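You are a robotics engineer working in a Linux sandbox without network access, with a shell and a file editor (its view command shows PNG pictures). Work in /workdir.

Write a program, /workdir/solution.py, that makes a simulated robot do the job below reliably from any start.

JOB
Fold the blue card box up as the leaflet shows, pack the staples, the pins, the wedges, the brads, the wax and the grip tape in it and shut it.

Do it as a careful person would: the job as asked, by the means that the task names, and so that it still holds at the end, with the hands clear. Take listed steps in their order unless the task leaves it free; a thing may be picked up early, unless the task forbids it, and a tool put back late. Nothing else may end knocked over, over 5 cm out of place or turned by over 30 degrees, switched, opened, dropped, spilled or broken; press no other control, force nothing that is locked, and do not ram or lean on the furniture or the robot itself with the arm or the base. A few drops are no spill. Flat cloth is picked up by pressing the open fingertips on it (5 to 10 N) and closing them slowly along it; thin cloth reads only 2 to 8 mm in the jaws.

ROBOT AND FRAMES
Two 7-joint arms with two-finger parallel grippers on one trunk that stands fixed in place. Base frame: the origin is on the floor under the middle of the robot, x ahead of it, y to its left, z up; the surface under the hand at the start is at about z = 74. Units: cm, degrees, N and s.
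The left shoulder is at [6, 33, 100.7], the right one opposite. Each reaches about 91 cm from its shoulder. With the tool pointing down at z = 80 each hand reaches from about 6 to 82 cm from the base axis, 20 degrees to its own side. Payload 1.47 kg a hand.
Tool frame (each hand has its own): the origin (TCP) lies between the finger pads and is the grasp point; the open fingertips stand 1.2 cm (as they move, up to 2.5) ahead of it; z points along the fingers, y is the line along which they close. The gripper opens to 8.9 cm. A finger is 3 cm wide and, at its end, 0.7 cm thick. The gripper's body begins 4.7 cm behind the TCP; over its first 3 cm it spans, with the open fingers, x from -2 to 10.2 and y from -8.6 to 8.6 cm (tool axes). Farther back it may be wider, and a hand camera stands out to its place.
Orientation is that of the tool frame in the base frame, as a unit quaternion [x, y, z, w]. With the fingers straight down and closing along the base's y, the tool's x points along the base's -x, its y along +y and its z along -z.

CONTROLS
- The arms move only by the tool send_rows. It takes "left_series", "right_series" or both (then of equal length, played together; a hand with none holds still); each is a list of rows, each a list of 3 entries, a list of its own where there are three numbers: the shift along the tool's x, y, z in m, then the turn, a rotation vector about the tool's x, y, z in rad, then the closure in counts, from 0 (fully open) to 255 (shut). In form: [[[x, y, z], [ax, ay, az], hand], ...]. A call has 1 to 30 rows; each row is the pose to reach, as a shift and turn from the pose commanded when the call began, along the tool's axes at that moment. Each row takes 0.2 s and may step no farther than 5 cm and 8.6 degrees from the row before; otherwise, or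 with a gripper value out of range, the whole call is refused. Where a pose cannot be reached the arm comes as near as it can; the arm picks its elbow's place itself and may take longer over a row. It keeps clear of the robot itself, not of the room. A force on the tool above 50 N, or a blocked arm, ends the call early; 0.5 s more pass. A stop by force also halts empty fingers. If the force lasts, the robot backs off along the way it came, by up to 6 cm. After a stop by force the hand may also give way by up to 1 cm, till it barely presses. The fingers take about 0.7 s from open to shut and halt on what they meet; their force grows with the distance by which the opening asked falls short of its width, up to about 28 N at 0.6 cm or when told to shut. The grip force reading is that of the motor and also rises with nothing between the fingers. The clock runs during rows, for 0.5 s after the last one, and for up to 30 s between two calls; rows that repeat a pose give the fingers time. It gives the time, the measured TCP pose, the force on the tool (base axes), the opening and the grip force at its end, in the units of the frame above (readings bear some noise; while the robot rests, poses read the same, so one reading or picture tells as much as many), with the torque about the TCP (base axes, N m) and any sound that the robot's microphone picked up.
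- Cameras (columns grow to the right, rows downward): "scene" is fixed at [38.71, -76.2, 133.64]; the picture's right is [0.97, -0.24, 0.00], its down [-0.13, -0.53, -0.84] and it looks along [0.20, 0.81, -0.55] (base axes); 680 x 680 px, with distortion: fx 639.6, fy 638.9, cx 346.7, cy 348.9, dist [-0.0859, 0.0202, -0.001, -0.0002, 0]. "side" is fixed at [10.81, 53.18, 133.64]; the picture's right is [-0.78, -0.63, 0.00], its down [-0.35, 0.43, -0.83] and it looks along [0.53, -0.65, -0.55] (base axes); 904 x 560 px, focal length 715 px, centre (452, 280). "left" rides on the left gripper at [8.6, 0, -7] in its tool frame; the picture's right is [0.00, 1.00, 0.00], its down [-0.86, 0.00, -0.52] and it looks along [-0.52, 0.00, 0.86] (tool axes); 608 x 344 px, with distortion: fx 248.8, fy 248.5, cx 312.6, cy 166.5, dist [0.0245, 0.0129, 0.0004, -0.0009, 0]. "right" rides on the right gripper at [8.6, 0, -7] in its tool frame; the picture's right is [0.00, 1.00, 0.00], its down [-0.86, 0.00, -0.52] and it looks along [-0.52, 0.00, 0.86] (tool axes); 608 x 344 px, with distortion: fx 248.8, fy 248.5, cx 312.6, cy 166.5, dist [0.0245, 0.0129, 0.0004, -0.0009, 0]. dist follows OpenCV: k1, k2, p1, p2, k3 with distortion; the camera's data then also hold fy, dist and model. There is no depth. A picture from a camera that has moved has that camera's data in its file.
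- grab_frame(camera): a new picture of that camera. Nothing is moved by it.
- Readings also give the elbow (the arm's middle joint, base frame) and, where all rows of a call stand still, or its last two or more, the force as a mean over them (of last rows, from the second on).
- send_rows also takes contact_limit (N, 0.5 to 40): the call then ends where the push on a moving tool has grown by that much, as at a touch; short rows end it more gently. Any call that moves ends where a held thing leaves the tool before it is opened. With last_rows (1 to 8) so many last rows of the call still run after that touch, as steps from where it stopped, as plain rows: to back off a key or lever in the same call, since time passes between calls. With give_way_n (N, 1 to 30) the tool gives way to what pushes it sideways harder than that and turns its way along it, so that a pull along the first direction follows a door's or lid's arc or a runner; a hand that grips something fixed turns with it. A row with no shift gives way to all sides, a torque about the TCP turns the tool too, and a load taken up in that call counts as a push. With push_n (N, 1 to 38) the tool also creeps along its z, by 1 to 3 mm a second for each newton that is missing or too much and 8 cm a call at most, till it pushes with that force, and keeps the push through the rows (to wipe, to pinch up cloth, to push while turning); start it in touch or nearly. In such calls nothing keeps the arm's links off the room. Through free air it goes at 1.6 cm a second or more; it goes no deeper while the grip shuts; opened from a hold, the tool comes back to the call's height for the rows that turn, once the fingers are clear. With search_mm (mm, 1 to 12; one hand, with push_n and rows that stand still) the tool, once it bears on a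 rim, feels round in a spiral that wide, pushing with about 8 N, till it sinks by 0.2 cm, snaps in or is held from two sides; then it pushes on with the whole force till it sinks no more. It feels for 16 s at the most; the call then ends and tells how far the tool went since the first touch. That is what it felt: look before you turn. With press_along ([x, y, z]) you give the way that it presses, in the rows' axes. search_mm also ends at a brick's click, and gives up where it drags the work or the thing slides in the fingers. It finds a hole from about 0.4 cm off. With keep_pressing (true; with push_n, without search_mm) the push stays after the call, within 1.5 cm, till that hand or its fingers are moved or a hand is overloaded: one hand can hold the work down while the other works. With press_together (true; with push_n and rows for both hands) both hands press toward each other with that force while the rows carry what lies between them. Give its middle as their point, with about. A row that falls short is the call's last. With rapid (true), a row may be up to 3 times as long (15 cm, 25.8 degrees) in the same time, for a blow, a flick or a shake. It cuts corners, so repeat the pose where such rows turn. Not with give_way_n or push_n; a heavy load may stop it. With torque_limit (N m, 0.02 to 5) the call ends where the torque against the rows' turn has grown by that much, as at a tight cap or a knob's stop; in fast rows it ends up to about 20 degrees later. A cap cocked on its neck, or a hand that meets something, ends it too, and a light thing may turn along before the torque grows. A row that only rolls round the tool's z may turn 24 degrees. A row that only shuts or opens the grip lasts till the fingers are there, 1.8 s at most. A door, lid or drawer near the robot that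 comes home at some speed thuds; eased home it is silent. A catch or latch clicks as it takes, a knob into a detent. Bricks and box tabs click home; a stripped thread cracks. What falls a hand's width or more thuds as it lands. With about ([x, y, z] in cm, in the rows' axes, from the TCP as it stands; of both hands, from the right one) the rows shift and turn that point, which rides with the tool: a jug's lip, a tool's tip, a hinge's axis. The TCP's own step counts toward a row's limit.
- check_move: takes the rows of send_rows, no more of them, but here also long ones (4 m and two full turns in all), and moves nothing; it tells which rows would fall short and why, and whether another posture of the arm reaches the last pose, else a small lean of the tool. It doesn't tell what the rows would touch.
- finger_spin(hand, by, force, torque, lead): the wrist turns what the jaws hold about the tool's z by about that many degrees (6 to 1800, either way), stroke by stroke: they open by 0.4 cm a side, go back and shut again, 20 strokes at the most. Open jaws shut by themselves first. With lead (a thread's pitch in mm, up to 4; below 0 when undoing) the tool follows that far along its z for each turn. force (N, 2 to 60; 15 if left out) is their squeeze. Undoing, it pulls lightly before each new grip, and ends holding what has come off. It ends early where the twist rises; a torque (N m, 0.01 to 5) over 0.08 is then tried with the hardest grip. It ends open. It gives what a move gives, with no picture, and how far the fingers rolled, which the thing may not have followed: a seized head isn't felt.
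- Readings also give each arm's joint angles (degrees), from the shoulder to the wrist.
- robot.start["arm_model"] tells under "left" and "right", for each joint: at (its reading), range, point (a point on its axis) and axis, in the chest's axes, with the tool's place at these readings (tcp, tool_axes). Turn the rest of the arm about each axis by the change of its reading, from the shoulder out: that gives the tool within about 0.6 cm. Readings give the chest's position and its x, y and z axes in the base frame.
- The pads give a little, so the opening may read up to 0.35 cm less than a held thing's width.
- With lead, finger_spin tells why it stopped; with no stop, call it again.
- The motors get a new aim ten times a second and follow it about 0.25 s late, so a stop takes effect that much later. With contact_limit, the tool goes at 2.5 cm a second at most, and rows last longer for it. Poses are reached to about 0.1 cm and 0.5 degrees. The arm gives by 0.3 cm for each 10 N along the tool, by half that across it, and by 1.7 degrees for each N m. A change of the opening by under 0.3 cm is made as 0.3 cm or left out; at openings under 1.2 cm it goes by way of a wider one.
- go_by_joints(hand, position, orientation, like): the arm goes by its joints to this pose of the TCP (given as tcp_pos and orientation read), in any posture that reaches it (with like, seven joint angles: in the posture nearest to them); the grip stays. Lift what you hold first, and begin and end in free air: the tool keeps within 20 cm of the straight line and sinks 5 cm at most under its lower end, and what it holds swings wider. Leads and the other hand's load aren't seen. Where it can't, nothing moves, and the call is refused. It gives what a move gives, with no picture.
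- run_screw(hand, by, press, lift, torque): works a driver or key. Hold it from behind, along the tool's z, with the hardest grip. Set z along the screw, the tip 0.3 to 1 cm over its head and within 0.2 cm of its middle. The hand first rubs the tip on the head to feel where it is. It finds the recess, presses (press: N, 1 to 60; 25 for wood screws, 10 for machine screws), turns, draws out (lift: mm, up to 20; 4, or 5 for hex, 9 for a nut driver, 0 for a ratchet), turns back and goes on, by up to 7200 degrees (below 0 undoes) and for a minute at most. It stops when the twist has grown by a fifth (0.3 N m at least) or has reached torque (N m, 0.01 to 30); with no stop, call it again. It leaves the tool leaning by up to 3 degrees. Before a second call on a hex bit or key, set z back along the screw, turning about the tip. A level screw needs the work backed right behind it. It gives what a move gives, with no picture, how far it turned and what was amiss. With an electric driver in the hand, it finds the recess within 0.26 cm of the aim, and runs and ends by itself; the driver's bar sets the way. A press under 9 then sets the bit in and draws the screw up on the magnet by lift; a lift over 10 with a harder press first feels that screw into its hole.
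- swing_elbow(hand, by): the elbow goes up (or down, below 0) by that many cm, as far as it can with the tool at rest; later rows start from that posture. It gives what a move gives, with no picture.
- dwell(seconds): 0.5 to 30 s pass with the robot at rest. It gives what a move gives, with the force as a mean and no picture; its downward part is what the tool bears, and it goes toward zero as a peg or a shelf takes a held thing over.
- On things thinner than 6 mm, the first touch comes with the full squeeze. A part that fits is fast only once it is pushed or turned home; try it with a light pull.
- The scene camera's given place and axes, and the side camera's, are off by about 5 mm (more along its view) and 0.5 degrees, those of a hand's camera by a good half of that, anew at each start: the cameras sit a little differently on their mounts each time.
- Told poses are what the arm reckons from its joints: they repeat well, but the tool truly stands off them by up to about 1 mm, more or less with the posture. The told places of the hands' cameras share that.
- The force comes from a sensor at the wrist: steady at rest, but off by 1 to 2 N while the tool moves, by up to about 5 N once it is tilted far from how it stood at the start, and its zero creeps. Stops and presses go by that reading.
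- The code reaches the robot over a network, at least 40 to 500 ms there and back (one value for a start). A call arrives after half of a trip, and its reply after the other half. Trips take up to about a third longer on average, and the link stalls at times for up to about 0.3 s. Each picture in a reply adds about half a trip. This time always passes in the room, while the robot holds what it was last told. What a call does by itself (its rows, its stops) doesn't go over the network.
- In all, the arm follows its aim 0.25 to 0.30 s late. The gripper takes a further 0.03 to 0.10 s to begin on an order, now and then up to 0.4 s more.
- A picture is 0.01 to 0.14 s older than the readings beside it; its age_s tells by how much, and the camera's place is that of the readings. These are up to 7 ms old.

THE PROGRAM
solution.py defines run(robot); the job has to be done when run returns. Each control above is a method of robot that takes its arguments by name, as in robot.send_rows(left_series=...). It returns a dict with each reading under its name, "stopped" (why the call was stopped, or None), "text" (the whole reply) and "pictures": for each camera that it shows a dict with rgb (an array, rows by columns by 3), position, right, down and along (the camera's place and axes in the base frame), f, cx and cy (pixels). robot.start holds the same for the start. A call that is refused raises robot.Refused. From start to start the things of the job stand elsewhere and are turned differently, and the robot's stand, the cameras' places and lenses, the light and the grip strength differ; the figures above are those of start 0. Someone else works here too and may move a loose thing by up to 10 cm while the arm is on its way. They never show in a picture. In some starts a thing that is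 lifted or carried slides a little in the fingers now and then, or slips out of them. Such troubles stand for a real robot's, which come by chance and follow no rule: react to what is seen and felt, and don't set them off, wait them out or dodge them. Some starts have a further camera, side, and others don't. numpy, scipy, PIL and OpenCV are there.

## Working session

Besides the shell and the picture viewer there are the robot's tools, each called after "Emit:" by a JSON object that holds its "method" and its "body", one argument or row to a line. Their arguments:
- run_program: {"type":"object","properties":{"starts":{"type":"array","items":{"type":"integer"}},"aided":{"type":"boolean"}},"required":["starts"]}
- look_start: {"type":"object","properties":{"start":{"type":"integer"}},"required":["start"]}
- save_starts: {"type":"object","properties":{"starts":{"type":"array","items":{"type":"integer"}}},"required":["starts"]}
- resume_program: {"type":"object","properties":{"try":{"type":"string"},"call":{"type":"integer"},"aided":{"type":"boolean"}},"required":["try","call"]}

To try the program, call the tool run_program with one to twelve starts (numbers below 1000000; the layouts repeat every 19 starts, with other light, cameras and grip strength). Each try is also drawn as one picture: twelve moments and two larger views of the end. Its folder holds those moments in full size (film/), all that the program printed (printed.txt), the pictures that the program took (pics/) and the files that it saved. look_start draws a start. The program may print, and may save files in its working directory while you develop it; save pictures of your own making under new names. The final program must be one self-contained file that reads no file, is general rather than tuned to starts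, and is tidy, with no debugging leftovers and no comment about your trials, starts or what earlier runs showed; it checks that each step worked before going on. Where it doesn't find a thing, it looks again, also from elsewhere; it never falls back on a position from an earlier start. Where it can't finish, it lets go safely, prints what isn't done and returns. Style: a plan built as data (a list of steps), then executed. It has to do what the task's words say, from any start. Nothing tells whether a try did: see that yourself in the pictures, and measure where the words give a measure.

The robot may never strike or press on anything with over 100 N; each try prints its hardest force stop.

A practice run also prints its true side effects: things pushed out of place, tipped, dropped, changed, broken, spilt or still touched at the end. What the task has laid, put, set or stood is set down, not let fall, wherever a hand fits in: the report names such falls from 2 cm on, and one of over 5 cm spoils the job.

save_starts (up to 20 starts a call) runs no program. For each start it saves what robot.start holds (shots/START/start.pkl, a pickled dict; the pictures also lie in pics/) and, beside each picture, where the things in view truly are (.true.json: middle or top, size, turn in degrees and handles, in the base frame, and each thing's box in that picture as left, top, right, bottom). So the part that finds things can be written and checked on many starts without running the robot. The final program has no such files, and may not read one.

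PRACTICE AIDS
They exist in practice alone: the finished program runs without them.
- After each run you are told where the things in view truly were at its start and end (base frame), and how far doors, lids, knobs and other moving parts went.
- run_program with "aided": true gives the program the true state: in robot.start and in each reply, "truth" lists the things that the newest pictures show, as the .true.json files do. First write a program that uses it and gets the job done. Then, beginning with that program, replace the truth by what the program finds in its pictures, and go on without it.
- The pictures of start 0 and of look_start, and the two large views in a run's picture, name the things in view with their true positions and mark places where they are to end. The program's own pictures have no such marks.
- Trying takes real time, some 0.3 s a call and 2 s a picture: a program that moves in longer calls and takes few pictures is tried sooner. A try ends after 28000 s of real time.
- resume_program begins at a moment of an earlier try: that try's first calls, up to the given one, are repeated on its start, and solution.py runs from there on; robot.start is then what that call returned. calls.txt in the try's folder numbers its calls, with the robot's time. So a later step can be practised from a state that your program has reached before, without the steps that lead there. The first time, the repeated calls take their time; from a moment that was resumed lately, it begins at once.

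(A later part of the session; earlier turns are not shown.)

```bash
cd /workdir; ls; ls src dev; cat src/a_base.py src/b_rig.py src/x1.py
```

```text
dev
pics
runs
shots
solution.py
src
start0
dev:
e1.py
e10.py
e11.py
e12.py
e13.py
e14.py
e2.py
e3.py
e4.py
e5.py
e6.py
e7.py
e8.py
e9.py
geo.py
kin.py
lab.py
lay.py
lib0.py
mk
ov.py
prim.py
reach.py
sheet.py
vis0.py

src:
a_base.py
b_rig.py
x1.py
"""Fold the blue card box as its leaflet shows, pack six things in it and shut it.

Lengths are in cm, angles in degrees, forces in N.  Most places are given in the box's frame:
the origin is on the table under the middle of its floor, u points to the lid, v to the left
and w up.  A side is 1 (left) or -1 (right), for the hands as for the flaps.
"""
import math
import re
from collections import namedtuple

import cv2
import numpy as np
from scipy.optimize import minimize
from scipy.spatial import cKDTree
from scipy.spatial.transform import Rotation

TABLE = 74.0
LEFT, RIGHT = 1, -1
NAME = {LEFT: 'left', RIGHT: 'right'}
X, Y, Z = np.eye(3)


class Failed(Exception):
    """A step did not go as it should."""


# ---------------------------------------------------------------------------- geometry

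def unit(vector):
    return vector / np.linalg.norm(vector, axis=-1, keepdims=True)


def cos_sin(angle):
    return math.cos(math.radians(angle)), math.sin(math.radians(angle))


def rot(axis, angle):
    c, s = cos_sin(angle)
    x, y, z = axis
    return c * np.eye(3) + s * np.array([[0, -z, y], [z, 0, -x], [-y, x, 0]]) + (1 - c) * np.outer(axis, axis)


def rotvec(matrix):
    return Rotation.from_matrix(matrix).as_rotvec()


def from_rotvec(vector):
    return Rotation.from_rotvec(vector).as_matrix()


def lean(turn, du=0, dv=0):
    """The tool orientation `turn` with the wrist leant toward +u and +v by these angles."""
    return rot(Y, du) @ rot(X, -dv) @ turn


# The tool pointing down, named after where its camera stands.
NEAR = np.diag([-1.0, 1.0, -1.0])
FAR = rot(Z, 180) @ NEAR
OUT = {side: rot(Z, -90 * side) @ NEAR for side in NAME}


def swing_and_yaw(turn):
    """Splits a tool orientation into a lean (rotation vector) and a yaw from NEAR."""
    axis = np.cross(-Z, turn[:, 2])
    size = np.linalg.norm(axis)
    swing = axis * math.atan2(size, -turn[2, 2]) / max(size, 1e-9)
    upright = from_rotvec(swing).T @ turn @ NEAR
    return swing, math.degrees(math.atan2(upright[1, 0], upright[0, 0]))


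# ---------------------------------------------------------------------------- the arms

# A pose to pass through.  `at` is a point of the fingertips: on the gripping face of `finger`
# (+1 or -1 along the tool's y; 0 is between the two), `edge` cm across it along the tool's x.
Key = namedtuple('Key', 'at turn width finger edge', defaults=(0.0, 0, 0.0))

WIDTHS = (0, 0.6, 1.2, 1.87, 2.6, 3.69, 4.68, 5.8, 6.81, 7.88, 8.89)
COUNTS = (255, 238, 220, 200, 180, 150, 120, 90, 60, 30, 0)
EASY_JOINTS = [30, 10, 0, 120, 0, 50, 20]


def fingertip(width, finger=0, edge=0.0):
    """A fingertip point in the tool's frame; the fingers move forward as they close."""
    return np.array([edge, finger * width / 2, math.sqrt(5.5 ** 2 - (width / 2 - 0.9) ** 2) - 3.0])


class Arms:
    """Moves the two hands along keys given in a frame that lies on the table."""

    def __init__(self, robot):
        self.robot = robot
        self.reply = robot.start
        self.heard = ''
        self.origin, self.axes = np.array([45.0, 0.0, TABLE]), np.eye(3)
        self.aim = {side: (*self.pose(side), self.width(side)) for side in NAME}
        self.shoulder = {side: np.array(robot.start['chest position']) + [6, 33 * side, 0] for side in NAME}

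    def read(self, side, what):
        return np.array(self.reply[f'{NAME[side]}_{what}'], float)

    def pose(self, side):
        return self.read(side, 'tcp_pos'), Rotation.from_quat(self.read(side, 'orientation')).as_matrix()

    def width(self, side):
        return float(self.read(side, 'gripper_width'))

    def force(self, side):
        steady = f'{NAME[side]}_mean force' in self.reply
        return self.read(side, 'mean force' if steady else 'contact_force') @ self.axes

    def local(self, point):
        return (point - self.origin) @ self.axes

    def tip(self, side, finger=0, edge=0.0):
        """Where the fingertips are measured to be."""
        place, turn = self.pose(side)
        return self.local(place + turn @ fingertip(self.width(side), finger, edge))

    def key(self, side, finger=0, edge=0.0):
        """The key that the hand was last told."""
        place, turn, width = self.aim[side]
        return Key(self.local(place + turn @ fingertip(width, finger, edge)), self.axes.T @ turn, width, finger, edge)

    def tool(self, key):
        turn = self.axes @ key.turn
        return self.origin + self.axes @ key.at - turn @ fingertip(*key[2:]), turn, key.width

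    def spare_reach(self, side, key):
        """How far the arm is from being stretched at this key."""
        place, turn, _ = self.tool(key)
        x, y, z = (self.shoulder[side] - place) @ turn
        return 64.9 - math.hypot(math.hypot(x, y) - 7.6, z + 24.7)

    def wrist_roll(self, side, key):
        """The last joint's angle at this key, roughly; it ends near 5 and 355."""
        place, turn, _ = self.tool(key)
        x, y, _ = place - 24.7 * turn[:, 2] - self.shoulder[side]
        return (swing_and_yaw(turn)[1] - math.degrees(math.atan2(y, x))) % 360

    def leg(self, side, start, end, step, turn):
        """Tool poses from one key to the next; a wide turn goes the way that the wrist can."""
        (swing0, yaw0), (swing1, yaw1) = swing_and_yaw(start.turn), swing_and_yaw(end.turn)
        roll = (yaw1 - yaw0 + 180) % 360 - 180
        if abs(roll) > 20:
            roll += 360 * round((self.wrist_roll(side, end) - self.wrist_roll(side, start) - roll) / 360)

        def between(t):
            return self.tool(end._replace(
                at=start.at + t * (np.array(end.at) - start.at), width=start.width + t * (end.width - start.width),
                turn=from_rotvec(swing0 + t * (swing1 - swing0)) @ rot(Z, yaw0 + t * roll) @ NEAR))

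        (place0, turn0, _), (place1, turn1, _) = between(0.45), between(0.55)
        way = max(np.linalg.norm(end.at - start.at), 10 * np.linalg.norm(place1 - place0))
        count = math.ceil(max(1, way / step, 10 * math.degrees(np.linalg.norm(rotvec(turn0.T @ turn1))) / turn))
        return [between((k + 1) / count) for k in range(count)]

    def move(self, goals, step=1.0, turn=7.5, rest=0, **limits):
        """Takes each hand of `goals` through its keys, `step` cm a row at most, then rests some rows."""
        paths = {}
        for side, keys in goals.items():
            paths[side], (place, turned, width) = [], self.aim[side]
            for key in [keys] if isinstance(keys, Key) else keys:
                if self.spare_reach(side, key) < 0.5:
                    raise Failed(f'the {NAME[side]} arm does not reach far enough')
                at = self.local(place + turned @ fingertip(width, key.finger, key.edge))
                paths[side] += self.leg(side, Key(at, self.axes.T @ turned, width, *key[3:]), key, step, turn)
                place, turned, width = paths[side][-1]
        length = max(map(len, paths.values())) + rest
        return self.play({side: path + path[-1:] * (length - len(path)) for side, path in paths.items()}, limits)

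    def travel(self, goals, rest=0):
        self.move(goals, step=3.5, rest=rest)

    def play(self, paths, limits):
        """Sends the paths as rows.  Tells whether a touch ended them early."""
        done, length = 0, len(next(iter(paths.values())))
        self.heard = ''
        while done < length:
            series = {}
            for side, path in paths.items():
                place, turn, _ = self.aim[side]
                series[f'{NAME[side]}_series'] = [
                    [((p - place) @ turn / 100).tolist(), rotvec(turn.T @ r).tolist(), round(np.interp(w, WIDTHS, COUNTS))]
                    for p, r, w in path[done:done + 30]]
            self.reply = self.robot.send_rows(**series, **limits)
            self.heard += str(self.reply.get('heard', ''))
            stop = self.reply['stopped'] or next((key for key in self.reply if 'out of reach' in key), '')
            if not stop:
                done = min(done + 30, length)
                self.aim.update({side: path[done - 1] for side, path in paths.items()})
                continue
            row = re.search(r'row (\d+)', stop)
            done += int(row.group(1)) - 1 if row else 0
            wanted = dict(self.aim)
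            wanted.update({side: path[done] for side, path in paths.items()})
            for side in NAME if 'measured one' in stop else paths:
                self.aim[side] = (*self.pose(side), wanted[side][2])
            if 'left the tool' in stop:
                self.move({side: Key(self.local(p + r @ fingertip(w)), self.axes.T @ r, w) for side, (p, r, w) in wanted.items()})
                done += 1
            elif limits and self.reply['stopped'] and 'measured one' not in stop:
                return True
            else:
                raise Failed(stop)
        return False

    def shift(self, side, by, **how):
        key = self.key(side)
        return self.move({side: key._replace(at=key.at + by)}, **how)

    def grip(self, side, width, rest=4):
        """Sets the opening with the fingertips kept in place, and returns what it then reads."""
        self.move({side: self.key(side)._replace(width=width)}, step=0.5, rest=rest)
        return self.width(side)

    def unwind(self, side, key):
        """Goes to a key in free air by the joints, which brings the arm into an easy posture."""
        place, turn, _ = self.tool(key._replace(width=self.aim[side][2]))
        like = np.array(EASY_JOINTS) * [side, 1, 1, 1, 1, 1, side]
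        self.reply = self.robot.go_by_joints(hand=NAME[side], position=place.tolist(), like=like.tolist(),
                                             orientation=Rotation.from_matrix(turn).as_quat().tolist())
        self.aim[side] = (place, turn, self.aim[side][2])


def run(robot):
    import pickle
    A=Arms(robot); pics=[robot.start['pictures']]; T=robot.start['truth']
    b=[t for t in T if t['name']=='blue card box'][0]
    def snap():
        P={}
        for n in('left','right'): P.update(robot.grab_frame(camera=n)['pictures'])
        pics.append(P); print([A.reply[n+k] for n in('left','right') for k in('_joint angles','_elbow')])
    for s in sorted(NAME,key=lambda s:s*A.pose(s)[0][1]): A.unwind(s,Key([-3,24*s,28],FAR))
    A.travel({s:Key([1,14*s,30],lean(FAR,du=-31)) for s in NAME},rest=2); snap()
    A.origin=np.array(b['centre'][:2]+[74.]); A.axes=rot(Z,b['yaw']+90)
    A.travel({s:Key([3,14*s,17],lean(OUT[s],dv=12*s)) for s in NAME},rest=2); snap()
    A.travel({s:Key([3,13*s,19],lean(FAR,du=-25)) for s in NAME},rest=2); snap()
    pickle.dump((pics,T),open('pics.pkl','wb'))
```

```bash
cd /workdir/dev; cat prim.py; cat geo.py
```

```text
def fold_side(g,s,wait=15):
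    h,o=HAND[s],HAND[-s]; f=s   # FAR: tool y = -v ; outer finger is side -s
    f=-s; W=5.0
    T=lean(FAR,dv=6*s); H=lean(FAR,dv=-40*s); T2=lean(FAR,dv=30*s)
    g.seq(step=3,**{h:[([0,14.3*s,8],T,W,f),([0,14.3*s,1.2],T,W,f)],o:[([0,-1*s,8],H,0,0),([0,0.5*s,1.5],H,0,0)]})
    g.seq(step=0.3,hold=1,**{o:[([0,0.5*s,-0.6],H,0,0)],h:[([0,14.3*s,-0.1],T,W,f)]}); g.rp(o)
    g.seq(step=0.3,hold=2,**{h:[([0,12.6*s,-0.1],T,W,f)]}); g.rp(h)
    def arc(a,r): a=math.radians(a); return ([0,s*(8.65+r*math.cos(a)),0.05+r*math.sin(a)],T,W,f)
    g.seq(hold=1,**{h:[arc(a,3.95) for a in np.linspace(0,45,10)]}); g.rp(h)
    def face(a,r=3.5): a=math.radians(a); return ([0,s*(8.65+r*math.cos(a)+0.15*math.sin(a)),0.15+r*math.sin(a)-0.15*math.cos(a)],T2,W,f)
    g.seq(step=0.6,**{h:[arc(40,5.0),arc(25,5.5),([0,14.0*s,0.45],T2,W,f),([0,12.6*s,0.7],T2,W,f),([0,11.3*s,1.6],T2,W,f)]+[face(a) for a in (50,60,70,80,90,100,110,120,130,135)]},hold=2); g.rp(h)
    g.robot.dwell(seconds=wait)
    g.seq(step=1,**{h:[face(a) for a in (120,100,80,60)]+[([0,13*s,4],T2,W,f),([0,13*s,8],T2,W,f)]})
    g.seq(step=1,**{o:[([0,0.5*s,2],H,0,0),([0,-2*s,8],H,0,0)]})
SIDE={1:rot(Z,-90)@DOWN,-1:rot(Z,90)@DOWN}
def fold_ear(g,s,e,deg=152,wait=1):
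    """e=-1 front, +1 back"""
    h=HAND[s]; f=s; T=FAR; w=1.1; gap=(5.85 if e<0 else 5.45)*math.sin(math.radians(deg))+0.3
    def at(u,v,out,w=w): return ([e*u,s*v,w],T,out-v,f)
    g.seq(step=3,**{h:[at(12.4,11.5,13,10),at(12.4,11.5,13)]})
    g.seq(step=0.6,**{h:[at(12.4,9.9,11.5),at(11.9,7.5,11),at(10.3,5.9,10.5),at(8.1,4.8,10.5),at(6.5,4.7,10.3),at(5,4.7,9.2),at(2.2,4.9,8.9)]},hold=1); g.rp(h); g.look('ear pushed')
    g.seq(step=0.5,hold=3,**{h:[at(2.2,8.85-gap,8.85)]}); g.rp(h); g.look('ear pinched')
    g.robot.dwell(seconds=wait)
    g.seq(step=0.7,**{h:[at(3,4.5,10),at(4.5,2,10),at(4.5,2,10,3)]}); g.seq(step=2,**{h:[at(4.5,2,10,11)]})
def hold_base(g,o,u,v,R,force=22,W=6):
    g.seq(step=3,**{o:[([u,v,10],R,W,0),([u,v,1.5],R,W,0)]})
    g.seq(step=0.3,hold=1,**{o:[([u,v,0.3-force/17],R,W,0)]}); g.rp(o)
def let_go(g,o,dv=0):
    p,R=g.cmd[o]; g.move(step=1,**{o:(p+[0,0,2],R)}); g.move(**{o:(p+[0,0,10],R)})
def track(g,o,c0):
    p,_=g.pose(o); d=p-g.cmd[o][0]; d[2]=0; print('   holder moved',g.Rb.T@d); g.c=c0+d
def fold_front(g,s):
    h=HAND[s]; o=HAND[-s]; S=SIDE[s]; L=lambda a:lean(S,du=-a); B=s; F=-s
    p,_=g.pose(o); c0=g.c-(p-g.cmd[o][0])*[1,1,0]
    g.seq(step=3,**{h:[([-12,4*s,12],FAR,5,0),([-18,0,10],L(6),5,F),([-18,0,1.2],L(6),5,F)]})
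    g.seq(step=0.3,hold=1,**{h:[([-18,0,-0.1],L(6),5,F)]})
    g.seq(step=0.3,hold=2,**{h:[([-16.3,0,-0.1],L(6),5,F)]}); g.rp(h)
    def arc(a,r,l=6): a=math.radians(a); return ([-11.75-r*math.cos(a),0,0.05+r*math.sin(a)],L(l),5,F)
    g.seq(hold=1,**{h:[arc(a,4.55+0.25*a/75) for a in np.linspace(0,75,16)]}); g.rp(h); g.look('lifted')
    def at(u,w,l=35,W=5,f=F): return ([u,0,w],L(l),W,f)
    g.seq(step=0.6,**{h:[arc(62,5.2),arc(45,5.6),arc(28,6.2),at(-17.8,0.5)]}); g.look('curled'); track(g,o,c0)
    def face(a,r=3.6): a=math.radians(a); return at(-6.9-r*math.cos(a)-.15*math.sin(a),0.15+r*math.sin(a)-.15*math.cos(a))
    g.seq(step=0.5,**{h:[at(-14,0.5),at(-12.3,0.5),at(-11.5,0.9),face(25,4.2),face(40,3.8),face(55)]+[face(a) for a in (65,75,85,95)]},hold=1); g.rp(h); g.look('90')
    g.seq(**{h:[face(70),face(45),at(-12,2.5),at(-15,4),at(-15,10,35,4,B),at(-15,6.9,45,4,B)]}); g.look('rest'); track(g,o,c0)
def roll(g,s):
    h=HAND[s]; o=HAND[-s]; S=SIDE[s]; L=lambda a:lean(S,du=-a); B=s; F=-s
    def at(u,w,l=35,W=5,f=F): return ([u,0,w],L(l),W,f)
    g.seq(hold=1,step=0.5,**{h:[at(u,w,45,4,B) for u,w in((-15,6.9),(-12.5,6.9),(-10.3,8),(-8.0,8.5),(-5.9,8.3))]}); g.rp(h); g.look('up')
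    g.seq(hold=1,step=0.4,**{h:[at(-4.6,6.9,40,3.9,B)]}); g.rp(h); g.look('e30')
    g.seq(hold=1,step=0.4,**{h:[at(-4.2,5.4,27,3.7,B)]}); g.rp(h); g.look('e0')
    g.seq(hold=1,step=0.4,**{h:[at(-4.2,4.0,12,3.1,B)]}); g.rp(h); g.look('e-30')
    g.seq(hold=1,step=0.4,**{h:[at(-4.7,2.4,0,2.4,B)]}); g.rp(h); g.look('e-60')
    g.seq(hold=1,step=0.3,**{h:[at(-5.6,1.7,0,1.5,B)]}); g.rp(h); g.look('e-80')
    g.seq(hold=4,step=0.5,**{h:[([-6.6,0,1.6],L(0),0,0)]}); g.rp(h); g.look('pinched')
    g.seq(hold=2,step=0.2,**{h:[([-6.6,0,0.4],L(0),0,0)]}); g.rp(h); g.look('pushed'); print(g.last['text'][-400:])
    g.seq(hold=2,step=0.5,**{h:[([-6.6,0,1.6],L(0),4,0)]}); g.look('opened')
    g.seq(step=2,**{h:[([-6.6,0,12],L(0),4,0)]})
def pinch_front(g,s,v=3.5,w=1.5):
    h=HAND[s]; S=SIDE[s]
    g.seq(step=3,**{h:[([-6.6,v*s,10],S,4,0),([-6.6,v*s,w],S,4,0)]})
    g.seq(hold=4,**{h:[([-6.6,v*s,w],S,0,0)]}); g.rp(h)
def release_front(g,s,v=3.5,w=1.5):
    h=HAND[s]; S=SIDE[s]
    g.seq(hold=3,**{h:[([-6.6,v*s,w],S,4,0)]}); g.seq(step=3,**{h:[([-6.6,v*s,12],S,4,0)]})
def cs(a): a=math.radians(a); return math.cos(a),math.sin(a)
def on_lid(A,a,v,n,T=0):
    """point a along the straight back wall+lid (from the lid crease), n behind it; A = its angle to the table, T = tray tilt"""
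    c,s_=cs(T); hu,hw=-7.05+13.95*c-.15*s_,13.95*s_+.15*c; c,s_=cs(A)
    return [hu+(a+4.8)*c+n*s_,v,hw+(a+4.8)*s_-n*c]
def tilt_key(o,T,v=3.5):
    c,s_=cs(T); return ([-7.05+.45*c-1.5*s_,v*o,.45*s_+1.5*c],lean(SIDE[o],du=-T),0,0)
def raise_lid(g,s,a=6.5,b=2.0,T=18):
    h,o=HAND[s],HAND[-s]; L=lambda l:lean(SIDE[s],dv=l*s); v=(8.15+b)*s; B=s
    p=on_lid(T,a,v,3.3,T)
    g.seq(step=3,**{o:[tilt_key(-s,t) for t in np.linspace(0,T,7)],h:[([p[0],17*s,14],L(40),7,B,-1.5)]})
    g.seq(step=1,hold=1,**{h:[([p[0],14.5*s,p[2]],L(40),7,B,-1.5),(p,L(40),7,B,-1.5)]}); g.look('under')
    ts=np.linspace(0,1,12)
    g.seq(step=3,hold=1,**{o:[tilt_key(-s,T*(1-t)) for t in ts],h:[(on_lid(T+(50-T)*t,a,v,2.5-1.3*t,T*(1-t)),L(40+10*t),7,B,-1.5) for t in ts]}); g.rp(h); g.rp(o); g.look('50')
    g.seq(hold=1,**{h:[(on_lid(A,a,v,1.2-(A-50)/40),L(50),7-(A-50)/10,B,-1.5) for A in np.linspace(50,91,9)]}); g.rp(h); g.look('90')
    g.seq(hold=1,**{h:[([7.0,9.5*s,14.5],L(40),3,B,-1.5),([7.0,7.5*s,17],L(30),3,B,-1.5),([7.0,4.8*s,16.4],L(30),3,B,0)]}); g.rp(h)
    g.seq(hold=4,step=0.4,**{h:[([6.9,4.8*s,16.4],L(30),0,B,0)]}); g.rp(h); g.look('clamp')
def clamp_lid(g,s):
    h=HAND[s]; R=lean(SIDE[s],dv=30*s)
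    g.seq(step=2,**{h:[([6.9,9*s,23.5],R,4,0),([6.9,4.8*s,16.4],R,4,0)]})
    g.seq(hold=4,**{h:[([6.9,4.8*s,16.4],R,0,0)]}); g.rp(h)
def unclamp_lid(g,s):
    h=HAND[s]; R=lean(SIDE[s],dv=30*s)
    g.seq(hold=3,**{h:[([6.9,4.8*s,16.4],R,4,0)]}); g.seq(step=2,**{h:[([6.9,9*s,23.5],R,4,0),([6.9,15*s,22],R,4,0)]})
def fold_wing(g,s,a=7.5,b=3.0,deg=162,wait=1):
    h=HAND[s]; F=-s; R=lean(SIDE[s],dv=60*s); w=4.95+a
    def arc(p):
        c,s_=cs(p); n=.15+.7*abs(c)+0.7; r=b+np.interp(p,[80,110],[0,.5]); n-=1.4
        n=.15+.7*abs(c)-0.6
        return ([6.9-r*s_+n*c,(8.15+r*c+n*s_)*s,w],R,0,0,-1.5)
    at=lambda u,v,W,dw=0:([u,v*s,w+dw],R,W,F,-1.5)
    g.seq(step=3,**{h:[at(4,16,0,5),at(10,15,0),at(10,8.15+b,0)]})
    for lo,hi in((0,45),(45,90),(90,135)):
        g.seq(hold=1,**{h:[arc(p) for p in np.linspace(lo,hi,6)]}); g.rp(h); g.look('w%d'%hi)
    g.seq(**{h:[arc(p) for p in (110,90,70)]+[at(4,11.5,0),at(4.1,11.5,3.6)]},hold=2); g.look('first')
    g.seq(hold=1,step=0.5,**{h:[at(4.1,7.5,3.6),at(4.2,6.5,3.1),at(4.4,4.3,2.7)]}); g.rp(h); g.look('w135')
    gap=3.85*math.sin(math.radians(deg))+.3
    g.seq(hold=3,step=0.4,**{h:[at(7.05-gap,4.3,gap)]}); g.rp(h); g.look('pinched')
    g.robot.dwell(seconds=wait)
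    g.seq(hold=1,step=0.6,**{h:[at(3.5,4.3,4),at(1.5,5.5,6.5)]})
    g.seq(step=2,**{h:[at(1.5,14,6.5,4)]}); g.look('opened')
def fold_tuck(g,s,deg=105):
    h=HAND[s]; R=lean(SIDE[s],dv=30*s); B=s
    def at(A,t,W=0,side=0,d=1.5):
        Rt=rot(Y,90-A-t); return (np.array(on_lid(A,12.75,0,0))+Rt@[0,3.5*s,d],Rt@R,W,side)
    g.seq(step=0.5,hold=1,**{h:[([7.0,4.8*s,16.4],R,1.8,B),at(90,0,1.8,B)]})
    g.seq(step=0.4,hold=4,**{h:[at(90,0)]}); g.rp(h); g.look('tuck held')
    g.seq(hold=1,**{h:[at(90-38*t,deg*t) for t in np.linspace(0,1,16)]}); g.rp(h); g.look('tuck folded')
    g.seq(hold=1,**{h:[at(52,t) for t in np.linspace(deg,60,6)]}); g.rp(h)
    g.seq(hold=3,**{h:[at(52,60,4)]}); g.seq(**{h:[at(52,60,4,0,7)]}); g.look('tuck free')

def lidpt(th,x,y):
    """th: forward lean of the lid; x along it from its hinge, y toward the inside"""
    c,s_=cs(th); return np.array([6.9-x*s_-y*c,4.95+x*c-y*s_])
def shut(g,s,v=2.0,aK=10.3):
    """hand s works the lid"""
    h,o=HAND[s],HAND[-s]; S=SIDE[s]; B=s; v=-s*v; RA=lean(FAR,dv=-55*s); va=-6*s
    g.seq(step=3,**{o:[([-10,va-6*s,12],RA,0,0),([-10,va,3.5],RA,0,0)],h:[([20,v,22],S,7.5,B)]})
    g.seq(step=0.5,**{o:[([-8.6,va,3.5],RA,0,0)]}); g.rp(o)
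    def corner(A): p=on_lid(A,12.75,v,0); return ([p[0]+.15,v,p[2]-(12.75-aK)],S,7.5,B)
    g.seq(step=1.5,hold=1,**{h:[corner(40)]}); g.look('around')
    g.seq(hold=1,**{h:[corner(A) for A in np.linspace(40,90,11)]}); g.rp(h); g.look('up')
    def sweep(th,W=7.5): p=lidpt(th,aK,-.15); return ([p[0],v,p[1]],S,W,B)
    g.seq(hold=1,**{h:[sweep(t) for t in np.linspace(0,30,7)]}); g.rp(h); g.rp(o); g.look('30')
    g.seq(hold=1,**{h:[sweep(t) for t in np.linspace(30,55,6)]}); g.rp(h); g.look('55')
    g.seq(step=3,**{o:[([-10,va,3.5],RA,0,0),([-10,-13*s,6],RA,0,0),([10.5,-13*s,6],RA,0,0),([10.5,va,3.5],RA,0,0)]})
    g.seq(step=0.5,**{o:[([8.75,va,3.5],RA,0,0)]}); g.rp(o)
    def cage(th,phi,d=2.4,n=.15):
        c,s_=cs(phi); K=lidpt(th,aK,-.15); F=lidpt(th,12.75+d*c+n*s_,d*s_-n*c); D=K-F
        return ([K[0],v,K[1]],lean(S,du=-math.degrees(math.atan2(D[1],D[0]))),np.linalg.norm(D),B)
    g.seq(hold=1,step=0.5,**{h:[cage(57,45)]}); g.look('over')
    g.seq(hold=1,step=0.5,**{h:[cage(57+.2*(p-45),p) for p in np.linspace(45,102,9)]}); g.rp(h); g.rp(o); g.look('in')
    g.seq(hold=1,step=0.3,**{h:[cage(t,100) for t in (71,74,77)]}); g.rp(h); g.look('entered')
    k=cage(77,100); g.seq(hold=1,step=0.5,**{h:[(k[0],lean(S,du=-5),5.5,B)]}); g.rp(h); g.look('F off')
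    g.seq(hold=1,step=0.3,**{h:[(sweep(t)[0],lean(S,du=-5),5.5,B) for t in (80,84,87)]}); g.rp(h); g.look('down')
    g.seq(step=1,**{h:[([-3.4,v,8],S,5.5,B),([-4,0,8],S,0,0)]},hold=2); g.look('free')
    for w in (5.2,4.9,4.6): g.seq(hold=1,step=0.3,**{h:[([-4,0,w],S,0,0)]}); g.rp(h); g.look('press')
    g.seq(step=2,**{h:[([-4,0,14],S,0,0)],o:[([11,va,3.5],RA,0,0),([11,-14*s,12],RA,0,0)]}); g.look('shut')
    g.robot.dwell(seconds=10); g.look('later',('scene','side'))
# offline clearance checker (box frame)
exec(open('/workdir/dev/lib0.py').read()); exec(open('/workdir/dev/lab.py').read())
def sym(pts): return pts+[(u,-v) for u,v in pts[::-1]]
def mir(pts,s): return [(u,s*v) for u,v in pts]
PAN={'base':(None,None,None,sym([(-6.9,8.65),(6.9,8.65)])),
 'fw':('base',(-6.9,0),Y,sym([(-11.7,8.6),(-6.9,8.6)])),
 'wt':('fw',(-11.7,0),Y,sym([(-12.33,8.3),(-11.7,8.3)])),
 'iw':('wt',(-12.33,0),Y,sym([(-16.8,2.9),(-17.15,2.9),(-17.15,6.4),(-16.8,6.4),(-16.8,8.05),(-12.33,8.05)])),
 'bw':('base',(6.9,0),-Y,sym([(6.9,8.6),(11.7,8.6)])),
 'lid':('bw',(11.7,0),-Y,sym([(11.7,8.15),(24.45,8.15)])),
 'tuck':('lid',(24.45,0),-Y,sym([(24.45,7.6),(28.3,6.5)]))}
for s,n in((1,'l'),(-1,'r')):
    PAN[n+'s']=('base',(0,8.65*s),X*s,mir([(-6.6,8.65),(-6.6,13.35),(6.6,13.35),(6.6,8.65)],s))
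    PAN[n+'fe']=(n+'s',(-6.6,0),Y,mir([(-6.6,8.9),(-12.45,8.9),(-12.45,12.1),(-10.5,13.15),(-6.6,13.15)],s))
    PAN[n+'be']=(n+'s',(6.6,0),-Y,mir([(6.6,8.9),(12.05,8.9),(12.05,12.1),(10.1,13.15),(6.6,13.15)],s))
    PAN[n+'w']=('lid',(0,8.15*s),X*s,mir([(12.4,8.15),(12.7,9.7),(13.7,10.95),(15.1,11.8),(16.7,12.1),(22.2,12.1),(23.6,8.15)],s))
def panels(ang):
    out={}
    for n,(par,piv,ax,poly) in PAN.items():
        if par is None: out[n]=(np.eye(3),np.array([0,0,.15])); continue
        R0,t0=out[par]; a=ang.get(n,ang.get(n[1:],0)); R=rot(ax,a); p=np.array([*piv,0.])
        out[n]=(R0@R,t0+R0@(p-R@p))
    return out
def pdist(P,R,t,poly):
    q=(P-t)@R; A=np.array(poly,float); B=np.roll(A,-1,0); d=B-A
    k=np.clip(((q[:,None,:2]-A)*d).sum(-1)/((d*d).sum(-1)+1e-9),0,1); e=np.linalg.norm(q[:,None,:2]-A-k[...,None]*d,axis=-1).min(1)
    y=q[:,1,None]; c=((A[:,1]>y)!=(B[:,1]>y))&(q[:,0,None]<A[:,0]+(y-A[:,1])*d[:,0]/(d[:,1]+1e-12)); e[c.sum(1)%2==1]=0
    z=np.abs(q[:,2])-.15
    return np.where(e>0,np.hypot(e,np.maximum(z,0)),z)
def prism(poly,x0,x1,h=0.3):
    pts=[]; poly=np.array(poly,float)
    for a,b in zip(poly,np.roll(poly,-1,0)):
        for t in np.linspace(0,1,int(np.linalg.norm(b-a)/h)+2):
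            for x in np.linspace(x0,x1,int((x1-x0)/h)+2): pts.append([x,*(a+(b-a)*t)])
    c=poly.mean(0)
    for a in poly:
        for t in(.2,.4,.6,.8): pts+=[[x0,*(a+(c-a)*t)],[x1,*(a+(c-a)*t)]]
    return np.array(pts)
def gripper(w):
    t=tiplen(w); y=w/2; e=5+3.6*w/8.89; G={}
    for s,n in((1,'+'),(-1,'-')):
        G['pad'+n]=prism([(s*y,t),(s*(y+.6),t),(s*(y+1.25),t-.9),(s*(y+1.25),t-3.8),(s*y,t-3.8)],-1.5,1.5)
        G['link'+n]=prism([(s*(y+.3),t-3.8),(s*(y+1.6),t-3.8),(s*e,t-5.4),(s*e,t-6.2),(s*5,-7),(s*1,-5)],-1.6,1.6,.4)
    G['body']=prism([(-5,-4.6),(5,-4.6),(5,-16),(-5,-16)],-3.6,3.6,.6)
    G['black']=prism([(-2.5,-8),(2.5,-8),(2.5,-11.5),(-2.5,-11.5)],-5.5,-3.2,.6)
    G['cam']=np.vstack([prism([(-2.2,-6.3),(2.2,-6.3),(2.2,-9.5),(-2.2,-9.5)],7,10,.6),np.linspace([8.5,0,-9],[4,0,-15],12)])
    a=np.linspace(0,6.28,30); G['wrist']=np.array([[5*np.cos(b),5*np.sin(b),z] for b in a for z in np.arange(-16,-30,-1.)])
    return G
def place(pos,R,w,side=0,x=0):
    p=np.array(pos,float)-R@[x,side*w/2,tiplen(w)]
    return {n:P@R.T+p for n,P in gripper(w).items()}
def check(tag,ang,*hands,lim=1.0):
    from scipy.spatial import cKDTree
    T=panels(ang); Gs=[place(*h) for h in hands]; out=[]
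    for i,G in enumerate(Gs):
        for n,P in G.items():
            if P[:,2].min()<(lim if n[:3]=='pad' else 2.5): out.append(f'{i}{n}/table {P[:,2].min():.1f}')
            for m,(R,t) in T.items():
                d=pdist(P,R,t,PAN[m][3]).min()
                if d<lim: out.append(f'{i}{n}/{m} {d:.1f}')
    if len(Gs)==2:
        best=min((cKDTree(P).query(Q)[0].min(),n,m) for n,P in Gs[0].items() for m,Q in Gs[1].items()); out.append('hands %.1f %s %s'%best)
    print(tag,' | '.join(out))
SIDE={1:rot(Z,-90)@DOWN,-1:rot(Z,90)@DOWN}   # camera on the left / right
```

```bash
cd /workdir/dev; cat e12.py e13.py e14.py; cat mk; cat reach.py vis0.py
```

```text
def run(robot):
    g=Lab2(robot,'025_start17'); g.cmd['right']=g.pose('right')
    g.look('',rebox=True)
    p,R=g.cmd['right']; g.move(hold=3,right=(p,R,counts(3)))
    g.seq(right=[([-6.6,-3.5,1.5],SIDE[-1],3,0)]); g.seq(hold=4,right=[([-6.6,-3.5,1.5],SIDE[-1],0,0)]); g.rp('right')
    raise_lid(g,1); release_front(g,-1); fold_wing(g,-1)
    clamp_lid(g,-1); unclamp_lid(g,1); fold_wing(g,1)
    g.seq(step=3,left=[([-6.6,8,16],SIDE[1],4,0)]); pinch_front(g,1); fold_tuck(g,-1); g.look('rest',('side',))
    release_front(g,1); g.look('free',rebox=True); shut(g,-1)
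ITEMS={'staples':(39.2,21.8,-104),'pins':(71.4,-16.6,-67),'wedges':(31.6,24.2,-45),'brads':(56.2,-18.8,31),'wax':(47.7,-22.3,None),'grip tape':(46.8,25.9,None)}
SLOT={'staples':(2.75,5.1),'pins':(2.75,-5.1),'wedges':(-2.3,5.1),'brads':(-2.3,-5.1),'wax':(2.75,0),'grip tape':(-2.3,0)}
def pack(g,name):
    x,y,yaw=ITEMS[name]; p=g.Rb.T@(np.array([x,y,74])-g.c); s=1 if p[1]>0 else -1; h=HAND[s]
    by=math.degrees(math.atan2(g.Rb[1,0],g.Rb[0,0])); W=4.0 if yaw is None else 3.2
    d=0 if yaw is None else (yaw-by+90)%180-90
    R=rot(Z,d)@FAR; u,v=SLOT[name]
    if name=='pins': R=rot(Z,d)@FAR
    g.seq(step=4,**{h:[([p[0],p[1],14],R,6,0)]}); g.look('above '+name,(h,))
    g.seq(step=2,**{h:[([p[0],p[1],3],R,6,0),([p[0],p[1],0.9],R,6,0)]})
    g.seq(hold=4,**{h:[([p[0],p[1],0.9],R,W-0.5,0)]}); g.rp(h); print(g.last[h+'_finger_force'])
    g.seq(step=3,**{h:[([p[0],p[1],12],R,W-.5,0),([u,v,12],FAR,W-.5,0)]}); g.look('held',(h,))
    g.seq(step=2,**{h:[([u,v,3],FAR,W-.5,0)]})
    g.seq(step=.5,hold=2,**{h:[([u,v,1.2],FAR,W-.5,0)]}); g.rp(h)
    g.seq(hold=3,**{h:[([u,v,1.2],FAR,W+.45,0)]}); g.rp(h)
    g.seq(step=2,**{h:[([u,v,12],FAR,W+.45,0)]}); T=g.look('set',(h,))
    for n,t in T.items():
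        if n in ITEMS: print('  ',n,(g.Rb.T@(np.array(t['centre'])-g.c)).round(2),t['yaw'],t['tilt'])
    g.seq(step=4,**{h:[([0,20*s,16],FAR,6,0)]})
def run(robot):
    g=Lab2(robot,'029_start17'); g.look('',rebox=True)
    p,R=g.cmd['right']; g.move(right=(p+[0,-10,8],R))
    g.seq(step=4,turn=8,right=[([0,-20,20],FAR,6,0)],left=[([0,20,16],FAR,6,0)])
    for n in ITEMS: pack(g,n)
    g.look('packed',('scene','side'))
def shut2(g,s,A0=42):
    h,o=HAND[s],HAND[-s]; D=lean(DOWN,du=-30); W=5; R1=lambda f,l:lean(FAR,du=-f,dv=l*s)
    def corner(A,back=0,v=4,up=-1.2):
        p=on_lid(A,12.75,v*s,0); k=(90-A)/(90-A0); return ([p[0]+.15+back+.3*k,v*s,p[2]+up],R1(10*k,35),0,0,-1.5)
    g.seq(step=4,turn=8,**{o:[([-14,-10*s,14],SIDE[s],W,0),([-12,0,10],D,W,0,-1.5),([-9,0,4],D,W,0,-1.5)],h:[corner(A0,2,15),corner(A0,2)]})
    g.seq(step=0.5,**{o:[([-7.1,0,4],D,W,0,-1.5)]}); g.rp(o); g.look('behind')
    g.seq(hold=1,**{h:[corner(A) for A in np.linspace(A0,90,11)]}); g.rp(h); g.rp(o); g.look('up')
    def on(th,a,N=None):
        N=20/a if N is None else N; k=max(0,1-th/35)
        p=lidpt(th,a,-.15+N/20); return ([p[0],4*s*k,p[1]],R1(0,35*k),0,0,-1.5)
    g.seq(hold=1,**{h:[on(t,11.4-t/35) for t in np.linspace(0,35,8)]}); g.rp(h); g.rp(o); g.look('35')
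    g.seq(hold=1,step=0.7,**{h:[on(42,8),on(48,5)]}); g.rp(h); g.rp(o); g.look('48')
    g.seq(hold=1,step=0.4,**{h:[on(55,3),on(60,2.5)]}); g.rp(h); g.rp(o); g.look('60')
    E=lean(DOWN,du=-8)
    g.seq(hold=1,**{o:[([-10,0,4],D,W,0,-1.5),([-10,0,7.5],E,W,0,-1.5)]}); g.rp(h); g.look('fence')
    for u,w in((-7.5,7.3),(-6.5,6.5),(-5.5,5.6)):
        g.seq(hold=1,step=0.3,**{o:[([u,0,w],E,W,0,-1.5)]}); g.rp(h); g.rp(o); g.look('push')
    for th,a,N in((68,3,14),(74,3.5,16),(78,4,16)):
        g.seq(hold=1,step=0.3,**{h:[on(th,a,N)]}); g.rp(h); g.rp(o); g.look('down%d'%th)
    g.seq(hold=1,step=0.7,**{o:[([-8,0,6],E,W,0,-1.5),([-8,0,10],E,0,0,-1.5),([-3,0,10],E,0,0,-1.5)]}); g.rp(h); g.look('over')
    g.seq(hold=1,step=0.4,**{o:[([-3,0,6.2],E,0,0,-1.5)],h:[on(86,4,8)]}); g.rp(h); g.rp(o); g.look('press')
    g.seq(hold=1,step=0.3,**{o:[([-3,0,5.3],E,0,0,-1.5)],h:[on(90,4,5)]}); g.rp(h); g.rp(o); g.look('press')
    g.seq(step=1,**{h:[([4,0,8],FAR,0,0,-1.5)]}); g.look('h off')
    g.seq(step=1,**{o:[([-3,0,9],E,0,0,-1.5)]}); g.look('o off')
    g.seq(step=3,**{o:[([-10,-15*s,16],E,0,0,-1.5)],h:[([4,20*s,16],FAR,0,0,-1.5)]})
    g.robot.dwell(seconds=10); g.look('later',('scene','side'))
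def run(robot):
    g=Lab2(robot,'030_start17'); g.look('',rebox=True)
    shut2(g,-1)
cat /workdir/dev/{lib0,kin,vis0,lab,prim}.py /workdir/dev/$1 > /workdir/solution.py
exec(open('/workdir/dev/lib0.py').read()); exec(open('/workdir/dev/kin.py').read())
import json,glob
def layout(k):
    S=pickle.load(open(f'/workdir/shots/{k}/start.pkl','rb')); T={}
    for f in glob.glob(f'/workdir/shots/{k}/**/*.true.json',recursive=True):
        J=json.load(open(f)); J=J if isinstance(J,list) else J['things']
        for t in J: T[t['name']]=t
    return S,T
if __name__=='__main__':
    S,T=layout(17)
    for h in('left','right'):
        A=Arm(S,h); p,R,pts,axs=A.fk(A.at); print((pts-p)@R); print(axs@R)
    for k in range(19):
        S,T=layout(k); print(k,S['chest position'],T['blue card box']['centre'],T['blue card box']['yaw']+90,[(n,t['centre'],t.get('yaw'),t.get('size')) for n,t in T.items() if 'leaflet' in n])
    print(set(T))
def project(cam, P):
    d = np.asarray(P, float) - cam['position']
    z = d @ cam['along']
    x, y = d @ cam['right'] / z, d @ cam['down'] / z
    k1, k2, p1, p2, k3 = cam.get('dist', np.zeros(5))
    r2 = x * x + y * y
    g = 1 + r2 * (k1 + r2 * (k2 + r2 * k3))
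    xd = x * g + 2 * p1 * x * y + p2 * (r2 + 2 * x * x)
    yd = y * g + p1 * (r2 + 2 * y * y) + 2 * p2 * x * y
    uv = np.stack([cam['f'] * xd + cam['cx'], cam.get('fy', cam['f']) * yd + cam['cy']], -1)
    uv[(z <= 0.1) | (r2 > 3)] = -1000
    return uv
```

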